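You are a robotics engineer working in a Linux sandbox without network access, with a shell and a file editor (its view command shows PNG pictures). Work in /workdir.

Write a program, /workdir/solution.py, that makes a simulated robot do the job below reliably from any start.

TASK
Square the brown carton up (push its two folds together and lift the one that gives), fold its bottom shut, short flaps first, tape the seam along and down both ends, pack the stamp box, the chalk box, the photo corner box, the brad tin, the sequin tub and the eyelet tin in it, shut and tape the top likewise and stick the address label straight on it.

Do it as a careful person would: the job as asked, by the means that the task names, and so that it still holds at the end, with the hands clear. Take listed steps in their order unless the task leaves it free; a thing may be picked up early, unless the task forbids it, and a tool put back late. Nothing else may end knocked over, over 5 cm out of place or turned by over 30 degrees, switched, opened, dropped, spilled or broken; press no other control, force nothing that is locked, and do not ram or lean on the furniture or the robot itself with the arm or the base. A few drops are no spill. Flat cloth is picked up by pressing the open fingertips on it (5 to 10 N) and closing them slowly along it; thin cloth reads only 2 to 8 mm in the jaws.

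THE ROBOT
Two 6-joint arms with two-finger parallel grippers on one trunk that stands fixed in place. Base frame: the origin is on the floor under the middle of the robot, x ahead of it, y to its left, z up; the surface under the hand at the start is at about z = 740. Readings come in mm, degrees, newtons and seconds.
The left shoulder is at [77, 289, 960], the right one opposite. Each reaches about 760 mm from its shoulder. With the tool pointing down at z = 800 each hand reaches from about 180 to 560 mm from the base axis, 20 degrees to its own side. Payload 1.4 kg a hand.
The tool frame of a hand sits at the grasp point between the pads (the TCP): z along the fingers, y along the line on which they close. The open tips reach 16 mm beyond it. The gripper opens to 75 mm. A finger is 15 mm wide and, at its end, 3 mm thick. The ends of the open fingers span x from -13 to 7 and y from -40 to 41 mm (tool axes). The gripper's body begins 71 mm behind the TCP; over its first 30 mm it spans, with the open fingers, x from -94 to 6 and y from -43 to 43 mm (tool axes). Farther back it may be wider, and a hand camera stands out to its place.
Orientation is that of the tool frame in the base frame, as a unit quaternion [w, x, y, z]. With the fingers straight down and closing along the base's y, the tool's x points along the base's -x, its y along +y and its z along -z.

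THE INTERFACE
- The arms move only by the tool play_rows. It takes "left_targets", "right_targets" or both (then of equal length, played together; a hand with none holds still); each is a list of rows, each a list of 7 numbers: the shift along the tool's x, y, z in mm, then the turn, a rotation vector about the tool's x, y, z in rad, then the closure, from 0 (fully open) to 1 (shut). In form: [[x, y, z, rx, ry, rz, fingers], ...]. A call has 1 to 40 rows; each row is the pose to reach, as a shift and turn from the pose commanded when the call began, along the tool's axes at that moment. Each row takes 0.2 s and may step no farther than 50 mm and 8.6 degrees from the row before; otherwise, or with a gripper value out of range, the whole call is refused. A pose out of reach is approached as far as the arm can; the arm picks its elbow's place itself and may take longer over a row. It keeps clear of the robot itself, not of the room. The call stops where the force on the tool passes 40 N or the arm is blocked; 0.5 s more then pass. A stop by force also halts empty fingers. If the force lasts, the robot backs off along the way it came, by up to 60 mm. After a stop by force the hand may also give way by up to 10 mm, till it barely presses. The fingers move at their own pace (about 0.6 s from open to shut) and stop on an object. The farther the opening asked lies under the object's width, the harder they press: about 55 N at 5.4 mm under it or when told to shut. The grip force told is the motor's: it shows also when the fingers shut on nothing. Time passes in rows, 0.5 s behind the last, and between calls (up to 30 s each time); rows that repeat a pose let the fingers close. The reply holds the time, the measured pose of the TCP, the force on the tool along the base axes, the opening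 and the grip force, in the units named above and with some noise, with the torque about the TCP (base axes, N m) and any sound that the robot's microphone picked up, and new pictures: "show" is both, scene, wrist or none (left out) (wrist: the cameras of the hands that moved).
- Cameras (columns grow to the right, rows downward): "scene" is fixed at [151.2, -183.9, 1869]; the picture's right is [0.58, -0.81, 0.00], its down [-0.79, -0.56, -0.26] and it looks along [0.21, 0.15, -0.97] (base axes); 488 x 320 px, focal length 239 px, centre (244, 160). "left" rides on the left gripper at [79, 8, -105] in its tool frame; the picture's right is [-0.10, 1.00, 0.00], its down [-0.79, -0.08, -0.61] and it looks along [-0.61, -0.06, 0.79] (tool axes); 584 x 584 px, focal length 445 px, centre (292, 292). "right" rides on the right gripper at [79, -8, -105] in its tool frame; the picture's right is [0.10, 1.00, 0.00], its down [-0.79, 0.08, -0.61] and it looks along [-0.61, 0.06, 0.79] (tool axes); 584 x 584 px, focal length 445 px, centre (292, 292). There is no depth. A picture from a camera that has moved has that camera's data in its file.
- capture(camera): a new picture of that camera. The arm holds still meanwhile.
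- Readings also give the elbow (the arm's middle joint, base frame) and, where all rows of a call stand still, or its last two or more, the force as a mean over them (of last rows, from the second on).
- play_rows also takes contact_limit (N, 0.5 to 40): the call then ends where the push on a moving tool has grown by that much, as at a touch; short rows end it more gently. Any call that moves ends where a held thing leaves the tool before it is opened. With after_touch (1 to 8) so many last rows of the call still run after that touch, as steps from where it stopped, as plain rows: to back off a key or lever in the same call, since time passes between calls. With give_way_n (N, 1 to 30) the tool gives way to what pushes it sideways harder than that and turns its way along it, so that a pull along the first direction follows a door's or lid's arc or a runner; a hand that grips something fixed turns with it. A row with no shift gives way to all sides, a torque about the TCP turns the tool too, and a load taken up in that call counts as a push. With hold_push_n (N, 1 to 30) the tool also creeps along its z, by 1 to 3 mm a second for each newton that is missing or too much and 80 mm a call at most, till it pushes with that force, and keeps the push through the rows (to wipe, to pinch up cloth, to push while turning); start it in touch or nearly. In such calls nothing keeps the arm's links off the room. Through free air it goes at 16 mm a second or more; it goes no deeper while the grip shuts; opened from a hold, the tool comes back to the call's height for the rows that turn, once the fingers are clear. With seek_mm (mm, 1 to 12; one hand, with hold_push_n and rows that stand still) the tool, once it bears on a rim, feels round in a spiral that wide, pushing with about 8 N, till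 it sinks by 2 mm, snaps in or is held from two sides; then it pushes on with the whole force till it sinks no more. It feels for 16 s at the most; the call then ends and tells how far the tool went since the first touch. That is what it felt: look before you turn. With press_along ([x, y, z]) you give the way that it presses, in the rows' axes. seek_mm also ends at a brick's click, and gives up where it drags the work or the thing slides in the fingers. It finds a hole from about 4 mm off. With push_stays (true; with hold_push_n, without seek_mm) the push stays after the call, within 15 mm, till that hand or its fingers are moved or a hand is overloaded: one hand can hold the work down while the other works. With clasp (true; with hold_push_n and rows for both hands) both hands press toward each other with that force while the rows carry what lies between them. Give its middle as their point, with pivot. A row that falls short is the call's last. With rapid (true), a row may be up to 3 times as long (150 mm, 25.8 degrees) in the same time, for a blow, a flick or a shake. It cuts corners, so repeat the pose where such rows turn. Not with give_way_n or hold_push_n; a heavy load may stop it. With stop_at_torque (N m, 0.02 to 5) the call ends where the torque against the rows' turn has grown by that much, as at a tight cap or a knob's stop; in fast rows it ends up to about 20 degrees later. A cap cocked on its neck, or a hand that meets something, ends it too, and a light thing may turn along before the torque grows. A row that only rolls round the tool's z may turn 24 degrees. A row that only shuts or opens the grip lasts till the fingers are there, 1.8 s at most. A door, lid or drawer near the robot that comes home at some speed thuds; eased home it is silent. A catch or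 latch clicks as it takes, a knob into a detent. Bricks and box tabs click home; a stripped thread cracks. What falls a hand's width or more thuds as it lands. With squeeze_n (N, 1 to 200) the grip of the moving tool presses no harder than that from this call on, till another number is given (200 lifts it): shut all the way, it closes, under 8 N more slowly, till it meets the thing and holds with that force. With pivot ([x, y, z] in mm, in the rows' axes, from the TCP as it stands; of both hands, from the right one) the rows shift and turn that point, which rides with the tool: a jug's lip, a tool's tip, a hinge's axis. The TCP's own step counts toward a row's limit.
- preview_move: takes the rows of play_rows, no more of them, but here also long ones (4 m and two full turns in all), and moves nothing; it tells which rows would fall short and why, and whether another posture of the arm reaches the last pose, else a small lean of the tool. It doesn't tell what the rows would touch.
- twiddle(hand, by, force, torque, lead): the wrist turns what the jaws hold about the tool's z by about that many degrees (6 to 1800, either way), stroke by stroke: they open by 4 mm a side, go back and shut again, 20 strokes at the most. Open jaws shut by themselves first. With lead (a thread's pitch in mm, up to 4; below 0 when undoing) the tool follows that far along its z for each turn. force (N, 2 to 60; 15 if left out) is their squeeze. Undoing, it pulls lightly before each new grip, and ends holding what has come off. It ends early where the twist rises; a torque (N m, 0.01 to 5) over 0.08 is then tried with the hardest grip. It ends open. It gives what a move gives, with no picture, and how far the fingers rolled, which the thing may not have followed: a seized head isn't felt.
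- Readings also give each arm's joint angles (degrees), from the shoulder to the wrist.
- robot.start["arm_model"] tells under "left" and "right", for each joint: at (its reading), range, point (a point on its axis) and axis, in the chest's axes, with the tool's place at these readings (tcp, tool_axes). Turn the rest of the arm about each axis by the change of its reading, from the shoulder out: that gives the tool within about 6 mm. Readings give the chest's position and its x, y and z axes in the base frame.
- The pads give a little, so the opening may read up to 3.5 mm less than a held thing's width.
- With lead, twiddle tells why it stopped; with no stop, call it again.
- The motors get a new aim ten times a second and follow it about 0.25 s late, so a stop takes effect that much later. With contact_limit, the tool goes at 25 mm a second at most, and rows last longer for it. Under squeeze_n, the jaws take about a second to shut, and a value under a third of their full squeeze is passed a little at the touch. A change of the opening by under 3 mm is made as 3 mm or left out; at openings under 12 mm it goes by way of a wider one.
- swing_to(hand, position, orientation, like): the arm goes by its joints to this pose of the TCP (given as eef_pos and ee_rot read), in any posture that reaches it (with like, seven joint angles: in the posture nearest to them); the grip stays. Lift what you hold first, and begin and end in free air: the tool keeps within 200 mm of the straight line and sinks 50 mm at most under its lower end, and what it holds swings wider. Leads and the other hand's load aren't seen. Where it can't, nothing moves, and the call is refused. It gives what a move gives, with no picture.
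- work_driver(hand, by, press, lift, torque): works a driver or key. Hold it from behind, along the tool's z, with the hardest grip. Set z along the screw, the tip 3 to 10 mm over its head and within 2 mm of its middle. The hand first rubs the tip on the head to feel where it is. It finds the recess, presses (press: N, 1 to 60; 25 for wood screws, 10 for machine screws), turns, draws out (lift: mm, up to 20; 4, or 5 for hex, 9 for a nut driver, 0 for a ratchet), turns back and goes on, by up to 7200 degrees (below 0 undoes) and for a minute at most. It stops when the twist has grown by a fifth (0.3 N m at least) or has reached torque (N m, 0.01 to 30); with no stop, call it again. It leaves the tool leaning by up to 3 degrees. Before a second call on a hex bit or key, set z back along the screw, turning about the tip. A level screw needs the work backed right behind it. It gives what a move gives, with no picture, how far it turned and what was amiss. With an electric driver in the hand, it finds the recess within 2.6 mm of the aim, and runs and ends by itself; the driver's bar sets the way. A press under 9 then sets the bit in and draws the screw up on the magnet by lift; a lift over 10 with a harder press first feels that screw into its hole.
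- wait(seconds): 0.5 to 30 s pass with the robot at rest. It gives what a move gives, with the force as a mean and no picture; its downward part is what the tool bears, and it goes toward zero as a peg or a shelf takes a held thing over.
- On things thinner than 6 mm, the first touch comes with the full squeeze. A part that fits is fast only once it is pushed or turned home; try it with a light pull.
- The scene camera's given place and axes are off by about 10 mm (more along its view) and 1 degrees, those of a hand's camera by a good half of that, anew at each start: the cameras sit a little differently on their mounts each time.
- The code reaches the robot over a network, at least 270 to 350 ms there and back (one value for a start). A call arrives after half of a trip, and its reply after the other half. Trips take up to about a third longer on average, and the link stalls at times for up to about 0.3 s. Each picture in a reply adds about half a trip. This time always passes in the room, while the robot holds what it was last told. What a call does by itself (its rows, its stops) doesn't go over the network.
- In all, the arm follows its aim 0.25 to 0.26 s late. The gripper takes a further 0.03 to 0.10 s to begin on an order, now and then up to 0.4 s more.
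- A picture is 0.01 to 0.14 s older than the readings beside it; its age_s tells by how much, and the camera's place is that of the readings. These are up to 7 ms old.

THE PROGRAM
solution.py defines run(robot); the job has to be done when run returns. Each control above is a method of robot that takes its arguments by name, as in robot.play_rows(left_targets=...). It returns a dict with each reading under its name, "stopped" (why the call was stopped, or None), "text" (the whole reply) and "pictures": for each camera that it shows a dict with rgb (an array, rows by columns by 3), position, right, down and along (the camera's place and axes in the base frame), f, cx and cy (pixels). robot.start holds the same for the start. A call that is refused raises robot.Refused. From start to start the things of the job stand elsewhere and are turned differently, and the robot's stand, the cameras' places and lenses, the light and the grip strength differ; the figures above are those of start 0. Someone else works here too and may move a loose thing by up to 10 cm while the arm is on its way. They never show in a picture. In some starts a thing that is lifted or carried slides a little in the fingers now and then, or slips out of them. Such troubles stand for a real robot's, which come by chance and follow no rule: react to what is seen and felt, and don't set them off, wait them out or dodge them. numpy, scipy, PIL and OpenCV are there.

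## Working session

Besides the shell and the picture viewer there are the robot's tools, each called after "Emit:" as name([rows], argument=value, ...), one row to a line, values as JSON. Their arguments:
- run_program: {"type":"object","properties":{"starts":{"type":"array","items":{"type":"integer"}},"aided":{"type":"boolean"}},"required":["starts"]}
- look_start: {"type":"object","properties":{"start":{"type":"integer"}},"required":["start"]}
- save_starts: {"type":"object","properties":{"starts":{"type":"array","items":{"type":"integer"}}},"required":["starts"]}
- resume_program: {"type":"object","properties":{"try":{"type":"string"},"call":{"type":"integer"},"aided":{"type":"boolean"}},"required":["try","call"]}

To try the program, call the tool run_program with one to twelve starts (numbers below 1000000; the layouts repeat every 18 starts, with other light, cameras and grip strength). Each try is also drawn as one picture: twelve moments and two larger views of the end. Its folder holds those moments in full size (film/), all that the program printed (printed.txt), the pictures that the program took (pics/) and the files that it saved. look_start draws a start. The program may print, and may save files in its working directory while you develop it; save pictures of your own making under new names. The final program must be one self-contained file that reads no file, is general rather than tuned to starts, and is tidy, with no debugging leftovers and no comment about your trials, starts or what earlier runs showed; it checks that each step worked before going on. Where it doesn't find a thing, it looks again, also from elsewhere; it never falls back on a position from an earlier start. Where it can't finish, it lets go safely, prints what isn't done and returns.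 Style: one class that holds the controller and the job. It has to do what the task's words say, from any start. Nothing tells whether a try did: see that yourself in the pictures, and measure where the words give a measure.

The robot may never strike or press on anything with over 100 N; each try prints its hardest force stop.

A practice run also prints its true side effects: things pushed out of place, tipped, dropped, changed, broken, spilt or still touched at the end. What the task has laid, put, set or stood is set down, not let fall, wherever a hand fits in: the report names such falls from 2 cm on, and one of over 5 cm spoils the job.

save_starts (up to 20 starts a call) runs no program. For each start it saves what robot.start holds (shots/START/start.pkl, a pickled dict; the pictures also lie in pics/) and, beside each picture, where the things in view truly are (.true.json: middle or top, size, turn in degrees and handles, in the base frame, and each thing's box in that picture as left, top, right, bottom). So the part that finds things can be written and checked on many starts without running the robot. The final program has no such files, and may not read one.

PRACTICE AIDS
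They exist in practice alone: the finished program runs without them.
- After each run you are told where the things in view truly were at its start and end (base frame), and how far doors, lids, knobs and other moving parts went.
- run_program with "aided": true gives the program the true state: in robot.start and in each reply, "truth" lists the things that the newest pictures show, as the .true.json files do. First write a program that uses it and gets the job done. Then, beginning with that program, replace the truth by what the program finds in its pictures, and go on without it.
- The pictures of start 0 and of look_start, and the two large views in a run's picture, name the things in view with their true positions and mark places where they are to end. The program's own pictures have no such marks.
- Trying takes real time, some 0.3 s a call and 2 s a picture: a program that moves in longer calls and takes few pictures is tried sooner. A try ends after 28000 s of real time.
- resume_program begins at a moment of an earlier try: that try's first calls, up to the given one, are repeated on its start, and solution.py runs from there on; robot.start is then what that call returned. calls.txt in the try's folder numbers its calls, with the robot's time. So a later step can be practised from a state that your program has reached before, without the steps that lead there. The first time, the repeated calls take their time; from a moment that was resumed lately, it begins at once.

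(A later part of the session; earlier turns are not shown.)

Emit:
run_program(starts=[5,12], aided=true)

```text
start 5: the program ran to its end; ended at 396 s after 164 calls; force stops 0; side effects: none; picture: runs/146_start5/film.png
truly, at the start (base frame, mm): stamp box middle [375.0, -326.0, 755.0], turned 76.0 degrees; brown carton inside top [342.0, 30.0, 825.0], turned -101.0 degrees; chalk box middle [336.0, -433.0, 751.0], turned -77.0 degrees; photo corner box middle [589.0, 1.0, 758.0], turned -76.0 degrees; brad tin middle [458.0, -380.0, 752.0], turned -150.0 degrees; sequin tub middle [598.0, -255.0, 760.0], turned 132.0 degrees; eyelet tin middle [671.0, 257.0, 755.0], turned 134.0 degrees; address label middle [618.0, -450.0, 815.0], turned -94.0 degrees; red tape gun middle [421.0, 232.0, 769.0], turned 1.0 degrees; brown carton left bottom flap middle [306.0, 68.0, 750.0], turned to 0.0 degrees (shut 90.0, open 0.0); brown carton right wall middle [349.0, -165.0, 746.0], turned to 2.0 degrees (shut 90.0, open 0.0); brown carton left wall middle [391.0, 51.0, 750.0], turned to 2.0 degrees (shut 90.0, open 0.0); brown carton front bottom flap middle [296.0, 39.0, 743.0], turned to 0.0 degrees (shut 90.0, open 0.0); brown carton back bottom flap middle [265.0, -118.0, 753.0], turned to 0.0 degrees (shut 90.0, open 0.0); brown carton right top flap middle [435.0, -182.0, 746.0], turned to -0.0 degrees (shut 90.0, open 0.0); brown carton back wall middle [355.0, -135.0, 753.0], turned to 178.0 degrees (shut 90.0, open 0.0)
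truly, at the end (base frame, mm): brown carton middle [386.0, 22.0, 743.0], turned -101.0 degrees; stamp box middle [375.0, -326.0, 755.0], turned 76.0 degrees; brown carton inside top [342.0, 30.0, 825.0], turned -101.0 degrees; chalk box middle [336.0, -433.0, 751.0], turned -77.0 degrees; photo corner box middle [589.0, 1.0, 758.0], turned -76.0 degrees; brad tin middle [458.0, -380.0, 752.0], turned -150.0 degrees; sequin tub middle [598.0, -255.0, 760.0], turned 132.0 degrees; eyelet tin middle [671.0, 257.0, 755.0], turned 134.0 degrees; address label middle [618.0, -450.0, 815.0], turned -94.0 degrees; red tape gun middle [458.0, 402.0, 789.0], turned 8.0 degrees; brown carton right wall middle [349.0, -165.0, 746.0], turned to 2.0 degrees (shut 90.0, open 0.0); brown carton right bottom flap middle [263.0, -148.0, 746.0], turned to -0.0 degrees (shut 90.0, open 0.0); brown carton back wall middle [355.0, -135.0, 753.0], turned to 178.0 degrees (shut 90.0, open 0.0); brown carton back bottom flap middle [265.0, -118.0, 753.0], turned to 0.0 degrees (shut 90.0, open 0.0); brown carton right top flap middle [435.0, -182.0, 746.0], turned to -0.0 degrees (shut 90.0, open 0.0); brown carton back top flap middle [444.0, -153.0, 753.0], turned to 0.0 degrees (shut 90.0, open 0.0)
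truly, parts that move: brown carton left bottom flap turns from 90 (shut) to 0 (open) degrees: 0 at the start, 0 to 0 on the way, 0 at the end; brown carton right wall turns from 90 (shut) to 0 (open) degrees: 2 at the start, 2 to 2 on the way, 2 at the end; brown carton left wall turns from 90 (shut) to 0 (open) degrees: 2 at the start, 2 to 2 on the way, 2 at the end; brown carton front bottom flap turns from 90 (shut) to 0 (open) degrees: 0 at the start, 0 to 0 on the way, 0 at the end; brown carton back bottom flap turns from 90 (shut) to 0 (open) degrees: 0 at the start, 0 to 0 on the way, 0 at the end; brown carton right top flap turns from 90 (shut) to 0 (open) degrees: -0 at the start, -0 to -0 on the way, -0 at the end; brown carton back wall turns from 90 (shut) to 0 (open) degrees: 178 at the start, 178 to 178 on the way, 178 at the end; brown carton back top flap turns from 90 (shut) to 0 (open) degrees: 0 at the start, 0 to 0 on the way, 0 at the end

start 12: the program ran to its end; ended at 823 s after 296 calls; force stops 0; side effects: swap gun on the floor; picture: runs/146_start12/film.png
truly, at the start (base frame, mm): brown carton middle [531.0, 85.0, 743.0], turned -117.0 degrees; stamp box middle [353.0, -275.0, 755.0], turned 127.0 degrees; brown carton inside top [491.0, 105.0, 825.0], turned -117.0 degrees; chalk box middle [351.0, -366.0, 751.0], turned -7.0 degrees; photo corner box middle [447.0, -244.0, 757.0], turned -142.0 degrees; brad tin middle [480.0, -356.0, 752.0], turned -13.0 degrees; sequin tub middle [553.0, -240.0, 759.0], turned 161.0 degrees; eyelet tin middle [670.0, 567.0, 755.0], turned 40.0 degrees; address label middle [653.0, -304.0, 815.0], turned -78.0 degrees; brown carton back bottom flap middle [378.0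, -17.0, 753.0], turned to 0.0 degrees (shut 90.0, open 0.0); brown carton right bottom flap middle [368.0, -46.0, 746.0], turned to -0.0 degrees (shut 90.0, open 0.0); brown carton front bottom flap middle [450.0, 126.0, 743.0], turned to 0.0 degrees (shut 90.0, open 0.0); brown carton left bottom flap middle [467.0, 151.0, 750.0], turned to 0.0 degrees (shut 90.0, open 0.0); brown carton right wall middle [446.0, -85.0, 746.0], turned to 2.0 degrees (shut 90.0, open 0.0); brown carton back wall middle [460.0, -58.0, 753.0], turned to 178.0 degrees (shut 90.0, open 0.0); brown carton left wall middle [545.0, 112.0, 750.0], turned to 2.0 degrees (shut 90.0, open 0.0)
truly, at the end (base frame, mm): brown carton middle [531.0, 85.0, 743.0], turned -117.0 degrees; stamp box middle [353.0, -275.0, 755.0], turned 127.0 degrees; brown carton inside top [491.0, 105.0, 825.0], turned -117.0 degrees; chalk box middle [351.0, -366.0, 751.0], turned -7.0 degrees; photo corner box middle [447.0, -244.0, 757.0], turned -142.0 degrees; brad tin middle [480.0, -356.0, 752.0], turned -13.0 degrees; sequin tub middle [553.0, -240.0, 759.0], turned 161.0 degrees; eyelet tin middle [670.0, 567.0, 755.0], turned 40.0 degrees; address label middle [653.0, -304.0, 815.0], turned -78.0 degrees; brown carton right wall middle [446.0, -85.0, 746.0], turned to 2.0 degrees (shut 90.0, open 0.0); brown carton right bottom flap middle [368.0, -46.0, 746.0], turned to -0.0 degrees (shut 90.0, open 0.0); brown carton left bottom flap middle [467.0, 151.0, 750.0], turned to 0.0 degrees (shut 90.0, open 0.0); brown carton front bottom flap middle [450.0, 126.0, 743.0], turned to 0.0 degrees (shut 90.0, open 0.0); brown carton back wall middle [460.0, -58.0, 753.0], turned to 178.0 degrees (shut 90.0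, open 0.0); brown carton back bottom flap middle [378.0, -17.0, 753.0], turned to 0.0 degrees (shut 90.0, open 0.0); brown carton right top flap middle [525.0, -124.0, 746.0], turned to -0.0 degrees (shut 90.0, open 0.0)
truly, parts that move: brown carton back bottom flap turns from 90 (shut) to 0 (open) degrees: 0 at the start, 0 to 0 on the way, 0 at the end; brown carton right bottom flap turns from 90 (shut) to 0 (open) degrees: -0 at the start, -0 to -0 on the way, -0 at the end; brown carton front bottom flap turns from 90 (shut) to 0 (open) degrees: 0 at the start, 0 to 0 on the way, 0 at the end; brown carton left bottom flap turns from 90 (shut) to 0 (open) degrees: 0 at the start, 0 to 0 on the way, 0 at the end; brown carton right wall turns from 90 (shut) to 0 (open) degrees: 2 at the start, 2 to 2 on the way, 2 at the end; brown carton back wall turns from 90 (shut) to 0 (open) degrees: 178 at the start, 178 to 178 on the way, 178 at the end; brown carton left wall turns from 90 (shut) to 0 (open) degrees: 2 at the start, 2 to 2 on the way, 2 at the end; brown carton left top flap turns from 90 (shut) to 0 (open) degrees: 0 at the start, 0 to 0 on the way, 0 at the end
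```

```bash
cd /workdir; for s in 5 12; do echo "#### $s"; cut -c1-120 runs/146_start$s/dev.txt | grep -v "^find_things\|^park_gun\|^limited\|\] box" | head -80; done
```

```text
#### 5
   fit 35 v16 roll0 q0.97 [420. 232. 769.] 1 true [421. 232. 769.] 1.0 0
  laid (22.0, 22.0)
== make [(-90,), (-140,)] 50
  move 0 left [20. -0.  1.] [-0.3  0.2 -0.9] [380. 400.  20. -90.] cpu 3
  laid (22.0, 22.0)
   fit 66 v2 roll0 q0.97 [483. 376. 769.] 22 true [485. 375. 769.] 22.0 0
  make failed the gun is out of reach
  laid (22.0, 22.0)
  parked True [380. 584. 769.] 100.0 0 [376. 579. 769.]
== drop [-80, -90, 830] 90
  laid (22.0, 59.8)
  parked True [319. 328. 767.] 64.0 176 [376. 579. 769.]
== make [(90,), (140,)] 111
  make failed the gun is out of reach
   fit 120 v1 roll0 q0.00 [296. 592. 769.] 122 true [319. 328. 767.] 64.0 176
   fit 124 v2 roll0 q0.00 [412. 641. 769.] 87 true [319. 328. 767.] 64.0 176
   fit 124 v2 roll0 q0.00 [ 191. -645.  769.] 0 true [319. 328. 767.] 64.0 176
   fit 124 v2 roll-90 q0.00 [ 190. -636.  788.] 0 true [319. 328. 767.] 64.0 176
   fit 124 v2 roll90 q0.00 [ 192. -636.  786.] 0 true [319. 328. 767.] 64.0 176
   fit 124 v2 roll180 q0.00 [ 191. -627.  769.] 0 true [319. 328. 767.] 64.0 176
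   fit 128 v2 roll0 q0.00 [432. 617. 769.] 99 true [319. 328. 767.] 64.0 176
   fit 128 v2 roll0 q0.83 [228. 159. 769.] -118 true [319. 328. 767.] 64.0 176
   fit 128 v2 roll-90 q0.41 [194. 180. 788.] -130 true [319. 328. 767.] 64.0 176
   fit 128 v2 roll90 q0.45 [216. 185. 786.] -124 true [319. 328. 767.] 64.0 176
   fit 128 v2 roll180 q0.72 [320. 330. 769.] 62 true [319. 328. 767.] 64.0 176
   fit 130 v1 roll0 q0.63 [228. 150. 769.] -117 true [319. 328. 767.] 64.0 176
   fit 132 v1 roll0 q0.50 [226. 143. 769.] -117 true [319. 328. 767.] 64.0 176
  laid (22.0, 22.0)
  parked True [419. 384. 767.] -80.0 176 [376. 579. 769.]
== drop [-130, -90, 880] 143
   fit 145 v1 roll0 q0.54 [381. 584. 769.] 101 true [419. 384. 767.] -80.0 176
  TEXT 152 heard: thud
  laid (22.0, 59.8)
  parked True [458. 402. 789.] 8.0 90 [376. 579. 769.]
#### 12
   fit 35 v16 roll0 q0.95 [513. 398. 769.] -8 true [513. 397. 769.] -7.0 0
  laid (21.8, 21.8)
== make [(90,), (140,)] 49
  make failed the gun is out of reach
  laid (21.8, 21.8)
  parked True [424. 579. 769.] 100.0 0 [426. 579. 769.]
== drop [-130, -90, 880] 69
  TEXT 78 heard: thud, thud
  laid (21.8, 59.8)
  parked True [ 446.  468. 1018.] -119.0 91 [426. 579. 769.]
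== drop [-50, -70, 850] 90
   fit 93 v1 roll0 q0.00 [444. 590. 769.] 93 true [ 446.  468. 1018.] -119.0 91
   fit 97 v2 roll0 q0.00 [504. 629. 769.] 76 true [ 446.  468. 1018.] -119.0 91
   fit 97 v2 roll0 q0.00 [ 241. -494.  769.] 0 true [ 446.  468. 1018.] -119.0 91
   fit 97 v2 roll-90 q0.00 [ 240. -485.  788.] 0 true [ 446.  468. 1018.] -119.0 91
   fit 97 v2 roll90 q0.00 [ 242. -485.  786.] 0 true [ 446.  468. 1018.] -119.0 91
   fit 97 v2 roll180 q0.00 [ 241. -476.  769.] 0 true [ 446.  468. 1018.] -119.0 91
   fit 101 v2 roll0 q0.00 [373. 639. 769.] 95 true [ 446.  468. 1018.] -119.0 91
   fit 101 v2 roll0 q0.00 [ 241. -494.  769.] 0 true [ 446.  468. 1018.] -119.0 91
   fit 101 v2 roll-90 q0.00 [ 240. -485.  788.] 0 true [ 446.  468. 1018.] -119.0 91
   fit 101 v2 roll90 q0.00 [ 242. -485.  786.] 0 true [ 446.  468. 1018.] -119.0 91
   fit 101 v2 roll180 q0.00 [ 241. -476.  769.] 0 true [ 446.  468. 1018.] -119.0 91
   fit 105 v2 roll0 q0.00 [501. 629. 769.] 79 true [ 446.  468. 1018.] -119.0 91
   fit 105 v2 roll0 q0.00 [ 241. -494.  769.] 0 true [ 446.  468. 1018.] -119.0 91
   fit 105 v2 roll-90 q0.00 [ 240. -485.  788.] 0 true [ 446.  468. 1018.] -119.0 91
   fit 105 v2 roll90 q0.00 [ 242. -485.  786.] 0 true [ 446.  468. 1018.] -119.0 91
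   fit 105 v2 roll180 q0.00 [ 241. -476.  769.] 0 true [ 446.  468. 1018.] -119.0 91
   fit 109 v2 roll0 q0.00 [426. 579. 769.] 100 true [ 446.  468. 1018.] -119.0 91
   fit 109 v2 roll0 q0.00 [ 241. -494.  769.] 0 true [ 446.  468. 1018.] -119.0 91
   fit 109 v2 roll-90 q0.00 [ 240. -485.  788.] 0 true [ 446.  468. 1018.] -119.0 91
   fit 109 v2 roll90 q0.00 [ 242. -485.  786.] 0 true [ 446.  468. 1018.] -119.0 91
   fit 109 v2 roll180 q0.00 [ 241. -476.  769.] 0 true [ 446.  468. 1018.] -119.0 91
   fit 113 v2 roll0 q0.00 [426. 579. 769.] 100 true [ 446.  468. 1018.] -119.0 91
   fit 113 v2 roll0 q0.00 [ 241. -494.  769.] 0 true [ 446.  468. 1018.] -119.0 91
   fit 113 v2 roll-90 q0.00 [ 184. -485.  788.] 180 true [ 446.  468. 1018.] -119.0 91
   fit 113 v2 roll90 q0.00 [ 277. -520.  786.] 90 true [ 446.  468. 1018.] -119.0 91
   fit 113 v2 roll180 q0.00 [ 371. -503.  769.] 0 true [ 446.  468. 1018.] -119.0 91
   fit 117 v2 roll0 q0.00 [426. 579. 769.] 100 true [ 446.  468. 1018.] -119.0 91
   fit 117 v2 roll0 q0.00 [ 241. -494.  769.] 0 true [ 446.  468. 1018.] -119.0 91
   fit 117 v2 roll-90 q0.00 [ 240. -485.  788.] 0 true [ 446.  468. 1018.] -119.0 91
   fit 117 v2 roll90 q0.00 [ 242. -485.  786.] 0 true [ 446.  468. 1018.] -119.0 91
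   fit 117 v2 roll180 q0.00 [ 241. -476.  769.] 0 true [ 446.  468. 1018.] -119.0 91
   fit 121 v2 roll0 q0.00 [426. 579. 769.] 100 true [ 446.  468. 1018.] -119.0 91
   fit 121 v2 roll0 q0.00 [ 294. -571.  769.] 27 true [ 446.  468. 1018.] -119.0 91
   fit 121 v2 roll-90 q0.00 [ 301. -578.  788.] 17 true [ 446.  468. 1018.] -119.0 91
   fit 121 v2 roll90 q0.00 [ 196. -563.  786.] -30 true [ 446.  468. 1018.] -119.0 91
   fit 121 v2 roll180 q0.00 [ 222. -598.  769.] 165 true [ 446.  468. 1018.] -119.0 91
  make failed the gun is not found
   fit 131 v1 roll0 q0.00 [383. 632. 769.] 110 true [ 446.  468. 1018.] -119.0 91
   fit 135 v2 roll0 q0.00 [489. 628. 769.] 87 true [ 446.  468. 1018.] -119.0 91
   fit 135 v2 roll0 q0.00 [ 241. -494.  769.] 0 true [ 446.  468. 1018.] -119.0 91
   fit 135 v2 roll-90 q0.00 [ 240. -485.  788.] 0 true [ 446.  468. 1018.] -119.0 91
   fit 135 v2 roll90 q0.00 [ 242. -485.  786.] 0 true [ 446.  468. 1018.] -119.0 91
   fit 135 v2 roll180 q0.00 [ 241. -476.  769.] 0 true [ 446.  468. 1018.] -119.0 91
   fit 139 v2 roll0 q0.00 [392. 619. 769.] 92 true [ 446.  468. 1018.] -119.0 91
   fit 139 v2 roll0 q0.00 [ 241. -494.  769.] 0 true [ 446.  468. 1018.] -119.0 91
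   fit 139 v2 roll-90 q0.00 [ 240. -485.  788.] 0 true [ 446.  468. 1018.] -119.0 91
   fit 139 v2 roll90 q0.00 [ 242. -485.  786.] 0 true [ 446.  468. 1018.] -119.0 91
   fit 139 v2 roll180 q0.00 [ 241. -476.  769.] 0 true [ 446.  468. 1018.] -119.0 91
   fit 143 v2 roll0 q0.00 [454. 661. 769.] 83 true [ 446.  468. 1018.] -119.0 91
   fit 143 v2 roll0 q0.00 [ 241. -494.  769.] 0 true [ 446.  468. 1018.] -119.0 91
   fit 143 v2 roll-90 q0.00 [ 240. -485.  788.] 0 true [ 446.  468. 1018.] -119.0 91
   fit 143 v2 roll90 q0.00 [ 242. -485.  786.] 0 true [ 446.  468. 1018.] -119.0 91
   fit 143 v2 roll180 q0.00 [ 241. -476.  769.] 0 true [ 446.  468. 1018.] -119.0 91
   fit 147 v2 roll0 q0.00 [426. 579. 769.] 100 true [ 446.  468. 1018.] -119.0 91
   fit 147 v2 roll0 q0.00 [ 241. -494.  769.] 0 true [ 446.  468. 1018.] -119.0 91
   fit 147 v2 roll-90 q0.00 [ 240. -485.  788.] 0 true [ 446.  468. 1018.] -119.0 91
   fit 147 v2 roll90 q0.00 [ 242. -485.  786.] 0 true [ 446.  468. 1018.] -119.0 91
   fit 147 v2 roll180 q0.00 [ 241. -476.  769.] 0 true [ 446.  468. 1018.] -119.0 91
   fit 151 v2 roll0 q0.00 [426. 579. 769.] 100 true [ 446.  468. 1018.] -119.0 91
   fit 151 v2 roll0 q0.00 [ 241. -494.  769.] 0 true [ 446.  468. 1018.] -119.0 91
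   fit 151 v2 roll-90 q0.00 [ 184. -485.  788.] 180 true [ 446.  468. 1018.] -119.0 91
   fit 151 v2 roll90 q0.00 [ 277. -520.  786.] 90 true [ 446.  468. 1018.] -119.0 91
   fit 151 v2 roll180 q0.00 [ 198. -541.  769.] -136 true [ 446.  468. 1018.] -119.0 91
   fit 155 v2 roll0 q0.00 [426. 579. 769.] 100 true [ 446.  468. 1018.] -119.0 91
   fit 155 v2 roll0 q0.00 [ 241. -494.  769.] 0 true [ 446.  468. 1018.] -119.0 91
   fit 155 v2 roll-90 q0.00 [ 240. -485.  788.] 0 true [ 446.  468. 1018.] -119.0 91
   fit 155 v2 roll90 q0.00 [ 242. -485.  786.] 0 true [ 446.  468. 1018.] -119.0 91
   fit 155 v2 roll180 q0.00 [ 241. -476.  769.] 0 true [ 446.  468. 1018.] -119.0 91
   fit 159 v2 roll0 q0.00 [426. 579. 769.] 100 true [ 446.  468. 1018.] -119.0 91
```

```bash
cd /workdir; wc -l src/*.py; cat src/c_things.py | sed -n 1,200p
```

```text
   322 src/a_geometry.py
    77 src/b_sight.py
   163 src/c_things.py
   303 src/d_motion.py
   224 src/e_look.py
   122 src/f_find.py
   353 src/g_handle.py
   161 src/h_carton.py
   163 src/i_flaps.py
   211 src/j_tape.py
    54 src/k_pack.py
    96 src/l_label.py
    78 src/y_job.py
     4 src/z_run.py
  2331 total


# -------------------------------------------------------------------------- things

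def cuboid(*spans):
    return np.array(list(product(*spans)), float)


def drum(x, y, radius, low, high):
    return np.array([vec(x, y, z) + radius * heading(a) for a in range(0, 360, 15) for z in (low, high)])


def placed(parts, x, y, yaw=0.0, z=0.0):
    R = turn(Z, yaw)
    return [part @ R.T + [x, y, z] for part in parts]


# Colours: the least and the most strength of the tint, and its direction with a tolerance.
COLOURS = {"mat": (26, 120, 200, 20), "wood": (12, 29, 300, 28), "card": (30.5, 50, 303, 13), "tape": (50, 190, 301, 11),
           "blue": (35, 190, 127, 20), "purple": (35, 190, 60, 18), "lime": (45, 190, 235, 13), "pink": (30, 90, 19, 13),
           "orange": (66, 190, 303, 9), "yellow": (62, 190, 280, 11), "red": (60, 190, 350, 14)}
MAT_TINT = vec(-56, -20.5)
MAT_TOP, MAT_HALF = 741.0, vec(159.5, 219.7)
EDGE_BEFORE_MAT, EDGE_BEYOND_MAT, WALL_BESIDE_MAT = 190.0, 560.0, 580.0

# An item's slot lies along and across the carton's seam. The hand that brings it there faces that way along the seam,
# with that tilt, and holds it so far behind its middle; only some hands' wrists turn that far.
Item = namedtuple("Item", "colour size slot facing tilt behind hands", defaults=(HANDS,))
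ITEMS = {"stamp box": Item("blue", vec(78, 46, 30), (-66, 40), 180, 28, 20, ("right",)),
         "chalk box": Item("purple", vec(72, 50, 22), (-68, -26), 180, 28, 20, ("right",)),
         "photo corner box": Item("lime", vec(62, 40, 34), (6, -26), 0, 8, 0),
         "brad tin": Item("orange", vec(52, 52, 24), (66, 40), 0, 40, 0),
         "sequin tub": Item("pink", vec(44, 44, 38), (6, 40), 0, 8, 0),
         "eyelet tin": Item("yellow", vec(48, 48, 30), (68, -30), 0, 42, 0)}


def is_round(name):
    return ITEMS[name].size[0] == ITEMS[name].size[1]


def item_balls(name):
    half = ITEMS[name].size / 2 - 6
    rim = [half[0] * heading(a)[:2] for a in range(0, 360, 30)] if is_round(name) else cuboid((-1, 0, 1), (-1, 1)) * half[:2]
    return np.array([(x, y, z, 6) for x, y in rim for z in (-half[2], half[2])])


# The tape gun's own frame has its origin in the handle's middle, with x toward the roller. Its place is x, y, yaw and a roll
# about the handle: it belongs on its plate, but after a fall it may rest on its back, its belly or its hub.
GUN_HEIGHT, GUN_RESTS = TABLE + 29, (0, -90, 90, 180)
ROLL, ROLLER, GUN_MIDDLE = vec(130, 27, 0), vec(235, -32.5, 0), vec(93.5, 18, 0)
HANDLE = cuboid((-59, 69), (-10, 10), (-15, 15))
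GUN_RED, GUN_BODY = [HANDLE, drum(*ROLL[:2], 37, 24, 26)], [HANDLE, drum(*ROLL[:2], 53.5, -24, 24)]
GUN_HULL = np.vstack([*GUN_BODY, drum(*ROLLER[:2], 12, -29, 25), ROLL + 29 * Z])
GUN_HEAD = Block(vec(152, 18, 0), np.eye(3), vec(95, 63, 29))
GUN_BALLS = np.array([(x, 0, 0, 20) for x in (-45, -15, 15, 45)]
                     + [(*(ROLL + 30 * heading(a))[:2], z, 27) for a in range(0, 360, 45) for z in (-8, 8)]
                     + [(x, y, z, r) for x, y, r in ((235, -32.5, 14), (222, -15, 11), (205, -12, 18)) for z in (-17, 0, 17)])
GUN_WEIGHT = (4.5, vec(90, 12, 0))

LABEL_HALF, FEEDER_HALF = vec(57, 38), vec(59, 60, 37.5)
LABEL_HEIGHT, FEEDER_BEHIND_LABEL = TABLE + 75, 26.0
LABEL_PLACES = (-32, 32)  # across the seam
LABEL_BALLS = np.array([(x, y, z, 12) for x, z in ((20, 0), (45, -10), (65, -25), (80, -45)) for y in (-28, 0, 28)])
LEAFLET_LEAN, LEAFLET_HALF = 25.0, vec(30, 210, 146)

# The carton: where its middle is, which way its seam runs, how it is tipped (a rotation), the angle between
# its walls, and by how much the flaps at its upper and at its lower end are folded in.
Carton = namedtuple("Carton", "x y yaw tipped skew upper lower")
STANDING, ON_SIDE, ON_END = np.eye(3), turn(X, 90), turn(Y, 90)
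OPEN, HALF_SHUT, SHUT, FLAT_SKEW, FLAT_SIZE = np.zeros(4), vec(87, 53, 87, 53), np.full(4, 90.0), 2.0, vec(262, 380)
HINGE_UP, FLAP, CREASE, CARTON_FLOOR = vec(47, 51, 47, 51), 80.0, 42.0, MAT_TOP + 8
# How far folding the long flaps pushes the carton, along and across its seam.
FOLDING_DRIFT = vec(4, -4, 0)


def panels(box):
    """A carton's walls and flaps as blocks. Its sides count from the seam's far end to the left; even ones are short."""
    lean = 80 * heading(box.skew)
    folds = np.array([110 * X - lean, 110 * X + lean, -110 * X + lean, -110 * X - lean])
    spans = np.roll(folds, -1, axis=0) - folds
    blocks = {}
    for side, half in enumerate((80, 110, 80, 110)):
        along = spans[side] / (2 * half)
        out = vec(along[1], -along[0], 0)
        middle = folds[side] + half * along + 2 * out
        blocks[f"wall {side}"] = Block(middle, np.array([out, along, Z]).T, vec(2, half, HINGE_UP[side]))
        for name, up, angle in (("upper", Z, box.upper[side]), ("lower", -Z, box.lower[side])):
            c, s = cos(angle), sin(angle)
            axes = np.array([c * out + s * up, along, c * up - s * out]).T
            blocks[f"{name} {side}"] = Block(middle + HINGE_UP[side] * up + FLAP / 2 * axes[:, 2], axes, vec(2, half - 4, FLAP / 2))
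    R = turn(Z, box.yaw) @ box.tipped
    depth = max(np.abs(R[2] @ b.axes) @ b.half - R[2] @ b.centre for b in blocks.values())
    middle = vec(box.x, box.y, MAT_TOP + depth)
    return {"box " + name: Block(middle + R @ b.centre, R @ b.axes, b.half) for name, b in blocks.items()}


def carton_parts(box):
    """The carton's outline as convex parts."""
    points = {name: corners(block) for name, block in panels(box).items()}
    body = [name for name in points if "wall" in name or getattr(box, name.split()[1])[int(name[-1])] > 89]
    return [np.vstack([points.pop(name) for name in body])] + list(points.values())


def middle_of(box):
    blocks = panels(box)
    return (blocks["box wall 0"].centre + blocks["box wall 2"].centre) / 2


def folded(box, sides, angle):
    return box._replace(upper=np.where(np.isin(range(4), sides), angle, box.upper))


def facing(box, yaw):
    """The same standing carton, told with that end of its seam as the far one which points more nearly a given way."""
    near = yaw + wrap(box.yaw - yaw, 180)
    places = 2 * (cos(near - box.yaw) < 0)
    return box._replace(yaw=near, upper=np.roll(box.upper, places), lower=np.roll(box.lower, places))


def top_of(box):
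    return middle_of(box) + 53 * Z


def plan_of(box):
    """The rectangle that a standing carton covers."""
    return Block(top_of(box), turn(Z, box.yaw), vec(114, 84, 0))


def within(block, points):
    """Whether points (x, y) lie over or under a block that lies flat."""
    return np.all(np.abs((points - block.centre[:2]) @ block.axes[:2, :2]) < block.half[:2], axis=-1)


def yaw_of(block):
    return np.degrees(np.arctan2(block.axes[1, 0], block.axes[0, 0]))


def leaflet_block(x, y, yaw):
    axes = turn(Z, yaw) @ turn(Y, LEAFLET_LEAN)
    return Block(vec(x, y, TABLE) + axes @ (LEAFLET_HALF * [1, 0, 1]), axes, LEAFLET_HALF)


def gun_block(x, y, yaw, roll=0.0):
    axes = turn(Z, yaw) @ turn(-Y, max(6.7 * sin(roll), -21.4 * sin(roll))) @ turn(X, roll)
    return Block(vec(x, y, TABLE - (GUN_HULL @ axes[2]).min()) + axes @ GUN_MIDDLE, axes, vec(154, 63, 29))


def on_gun(block, points=np.zeros(3)):
    return block.centre + (points - GUN_MIDDLE) @ block.axes.T


def gun_place(block):
    return vec(*on_gun(block)[:2], yaw_of(block))


def gun_roll(block):
    return round(np.degrees(np.arctan2(*block.axes[2, 1:])))


def footprint_balls(block):
    """Points along the rim of a block that lies flat, at the height of the table."""
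    rim = [(a, b, 0) for a, b in cuboid(np.linspace(-1, 1, 9), np.linspace(-1, 1, 9)) if max(abs(a), abs(b)) == 1]
    return np.array([(x, y, TABLE + 10, 0) for x, y, _ in block.centre + (rim * block.half) @ block.axes.T])
```

```bash
cd /workdir; cat src/f_find.py
```

```text
    # ---------------------------------------------------------- finding things

    def find_leaflet(self, views):
        face = lambda place: [corners(leaflet_block(*place))[:4]]
        place, quality = self.fit(views, face, [(self.mat[0] + 280, self.mat[1], 0)], (35, 45, 7), ["paper"], ("leaflet",))
        self.blocks["leaflet"] = leaflet_block(*place)
        return quality > 0.5

    def fit_gun(self, views, roll, starts, spread, leeway):
        """The gun that fits the views best at a roll, and how well it does."""
        parts, colours = (GUN_RED, ["red"]) if roll == 0 else (GUN_BODY, ["red", "tape"])
        place, quality = self.fit(views, lambda at: [on_gun(gun_block(*at, roll), part) for part in parts], starts, spread, colours, ("gun",), leeway)
        return gun_block(*place, roll), quality

    def find_gun(self, views):
        """Finds the gun about where it was, or, given several views, where most red is seen, however it has come to rest."""
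        last = self.blocks.get("gun")
        fits = [self.fit_gun(views, gun_roll(last), [gun_place(last)], (8, 8, 4), 60)] if last else []
        red = self.spot(views, ["red"], GUN_HEIGHT + 25, 75, ("gun",))
        for roll in GUN_RESTS if len(views) > 1 else ():
            if all(quality < 0.88 for _, quality in fits):
                starts = [(*(red - on_gun(gun_block(0, 0, yaw, roll), part)[:2]), yaw) for yaw in range(0, 360, 45) for part in (ROLL, 0 * X)]
                fits.append(self.fit_gun(views, roll, starts, (20, 20, 10), 260))
        block, quality = max(fits, key=lambda found: found[1], default=(None, 0))
        if quality > 0.5:
            self.blocks["gun"] = block
        return quality > 0.5

    def find_item(self, name, views):
        """Finds an item where most of its colour is seen, or about where it was."""
        colour, size = ITEMS[name][:2]
        places = [self.spot(views, [colour], TABLE + size[2] / 2, size[0], (name,))] + ([self.blocks[name].centre[:2]] if name in self.blocks else [])
        if is_round(name):
            solid, yaws, spread = drum(0, 0, size[0] / 2, 0, size[2]), [()], (12, 12)
        else:
            solid, yaws, spread = cuboid(*np.outer(size[:2], (-0.5, 0.5)), (0, size[2])), [(0,), (60,), (120,)], (12, 12, 20)
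        fits = [self.fit(views, lambda at: placed([solid], *at, z=TABLE), [(*place, *yaw) for yaw in yaws], spread, [colour], (name,)) for place in places]
        place, quality = max(fits, key=lambda found: found[1])
        if quality > 0.55:
            self.blocks[name] = Block(vec(*place[:2], TABLE + size[2] / 2), turn(Z, 0 if is_round(name) else place[2]), size / 2)
        return quality > 0.55

    def find_label(self, views):
        """Finds the feeder, and on it the label, whose free end points toward the robot."""
        ignore = ("feeder",)
        x, y = self.spot(views, ["slate"], TABLE + 45, 120, ignore)
        solid = cuboid(*np.outer(FEEDER_HALF[:2], (-1, 1)), (TABLE, LABEL_HEIGHT))
        (x, y, yaw), quality = self.fit(views, lambda at: placed([solid], *at), [(x, y, 0), (x, y, 45)], (20, 20, 15), ["slate"], ignore)
        if quality < 0.5:
            return False
        yaw = wrap(yaw, 90)
        self.blocks["feeder"] = Block(vec(x, y, TABLE + FEEDER_HALF[2]), turn(Z, yaw), FEEDER_HALF)
        sheet = cuboid(*np.outer(LABEL_HALF, (-1, 1)), (LABEL_HEIGHT,))
        start = vec(*(vec(x, y, 0) - FEEDER_BEHIND_LABEL * heading(yaw))[:2], yaw)
        place, quality = self.fit(views, lambda at: placed([sheet], *at), [start], (4, 4, 3), ["paper"], ignore, 8)
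        self.label = place if quality > 0.5 else None
        self.blocks["feeder label"] = Block(vec(*place[:2], LABEL_HEIGHT), turn(Z, place[2]), vec(*LABEL_HALF, 0) + 4)
        return quality > 0.5

    def find(self, name, views):
        finders = {"leaflet": self.find_leaflet, "gun": self.find_gun, "feeder": self.find_label}
        return finders[name](views) if name in finders else self.find_item(name, views)

    def look_for(self, name):
        """Whether a thing is found where it was last seen, or else anywhere on the table."""
        places = [vec(x, y, TABLE) for y in (-350, 400, 0) for x in (300, 550)]
        last = self.blocks[name].centre if name in self.blocks else self.drop
        if last is not None:
            places = [last] + sorted(places, key=lambda place: np.linalg.norm(place - last))
        for place in places:
            hand, views = min(HANDS, key=lambda hand: (self.busy(hand), -SIDE[hand] * place[1])), []
            bearing = np.degrees(np.arctan2(*(place - self.arm[hand].base)[1::-1]))
            for swing in (-25, 25):
                with suppress(NoWay):
                    views.append(self.look(hand, place, 330, bearing + swing, 60))
            if views and self.find(name, views):
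                return True
        return False

    def search(self, name):
        if not self.look_for(name):
            raise Trouble(f"the {name} is not found")

    def find_things(self):
        views = self.survey()
        self.calibrate(views)
        for name in [name for name in ("leaflet", "feeder", "gun", *ITEMS) if not self.find(name, views)]:
            self.search(name)
        self.gun_home = gun_place(self.blocks["gun"])

    def fit_box(self, views, guess, widely):
        """The carton that fits the views best, starting from a guess, and how well it does."""
        loose = (guess.upper != 0) & (guess.upper < 30)
        start, spread = [*guess[:3], guess.skew, *guess.upper[loose]], [12, 12, 4, 5] + [8] * loose.sum()

        def box(x):
            upper = guess.upper.copy()
            upper[loose] = x[4:]
            return guess._replace(x=x[0], y=x[1], yaw=x[2], skew=x[3], upper=upper)
        starts = [start]
        if widely:
            middle = self.spot(views, ["card"], middle_of(guess)[2], 250, ("box",))
            starts, spread = [[*middle, guess.yaw + a, *start[3:]] for a in (0, -45, 45)], 3 * np.array(spread)
        best, quality = self.fit(views, lambda x: carton_parts(box(x)), starts, spread, ["card", "tape"], ("box", *ITEMS))
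        return box(best), quality

    def inspect(self, *guesses):
        """Looks at the carton from both sides, and if need be from more; it is as it was, or like one of the guesses, best the first."""
        guesses, views = guesses or (self.box,), []
        hands = [hand for hand in HANDS if not self.busy(hand)]
        for azimuth, elevation in ((50, 55), (15, 50), (85, 50)):
            for hand in hands:
                self.face(hand, middle_of(guesses[0]), 430, -SIDE[hand] * azimuth, elevation)
            views += [self.snap(hand) for hand in hands]
            fits = []
            for widely in (False, True) if len(views) > 1 else ():
                fits += [self.fit_box(views, guess, widely) for guess in guesses]
                box, quality = max(fits, key=lambda found: found[1] + 0.012 * (found is fits[0]))
                if quality > (0.9 if widely else 0.955):
                    return self.set_box(box)
        raise Trouble("the carton is not as it should be")
```

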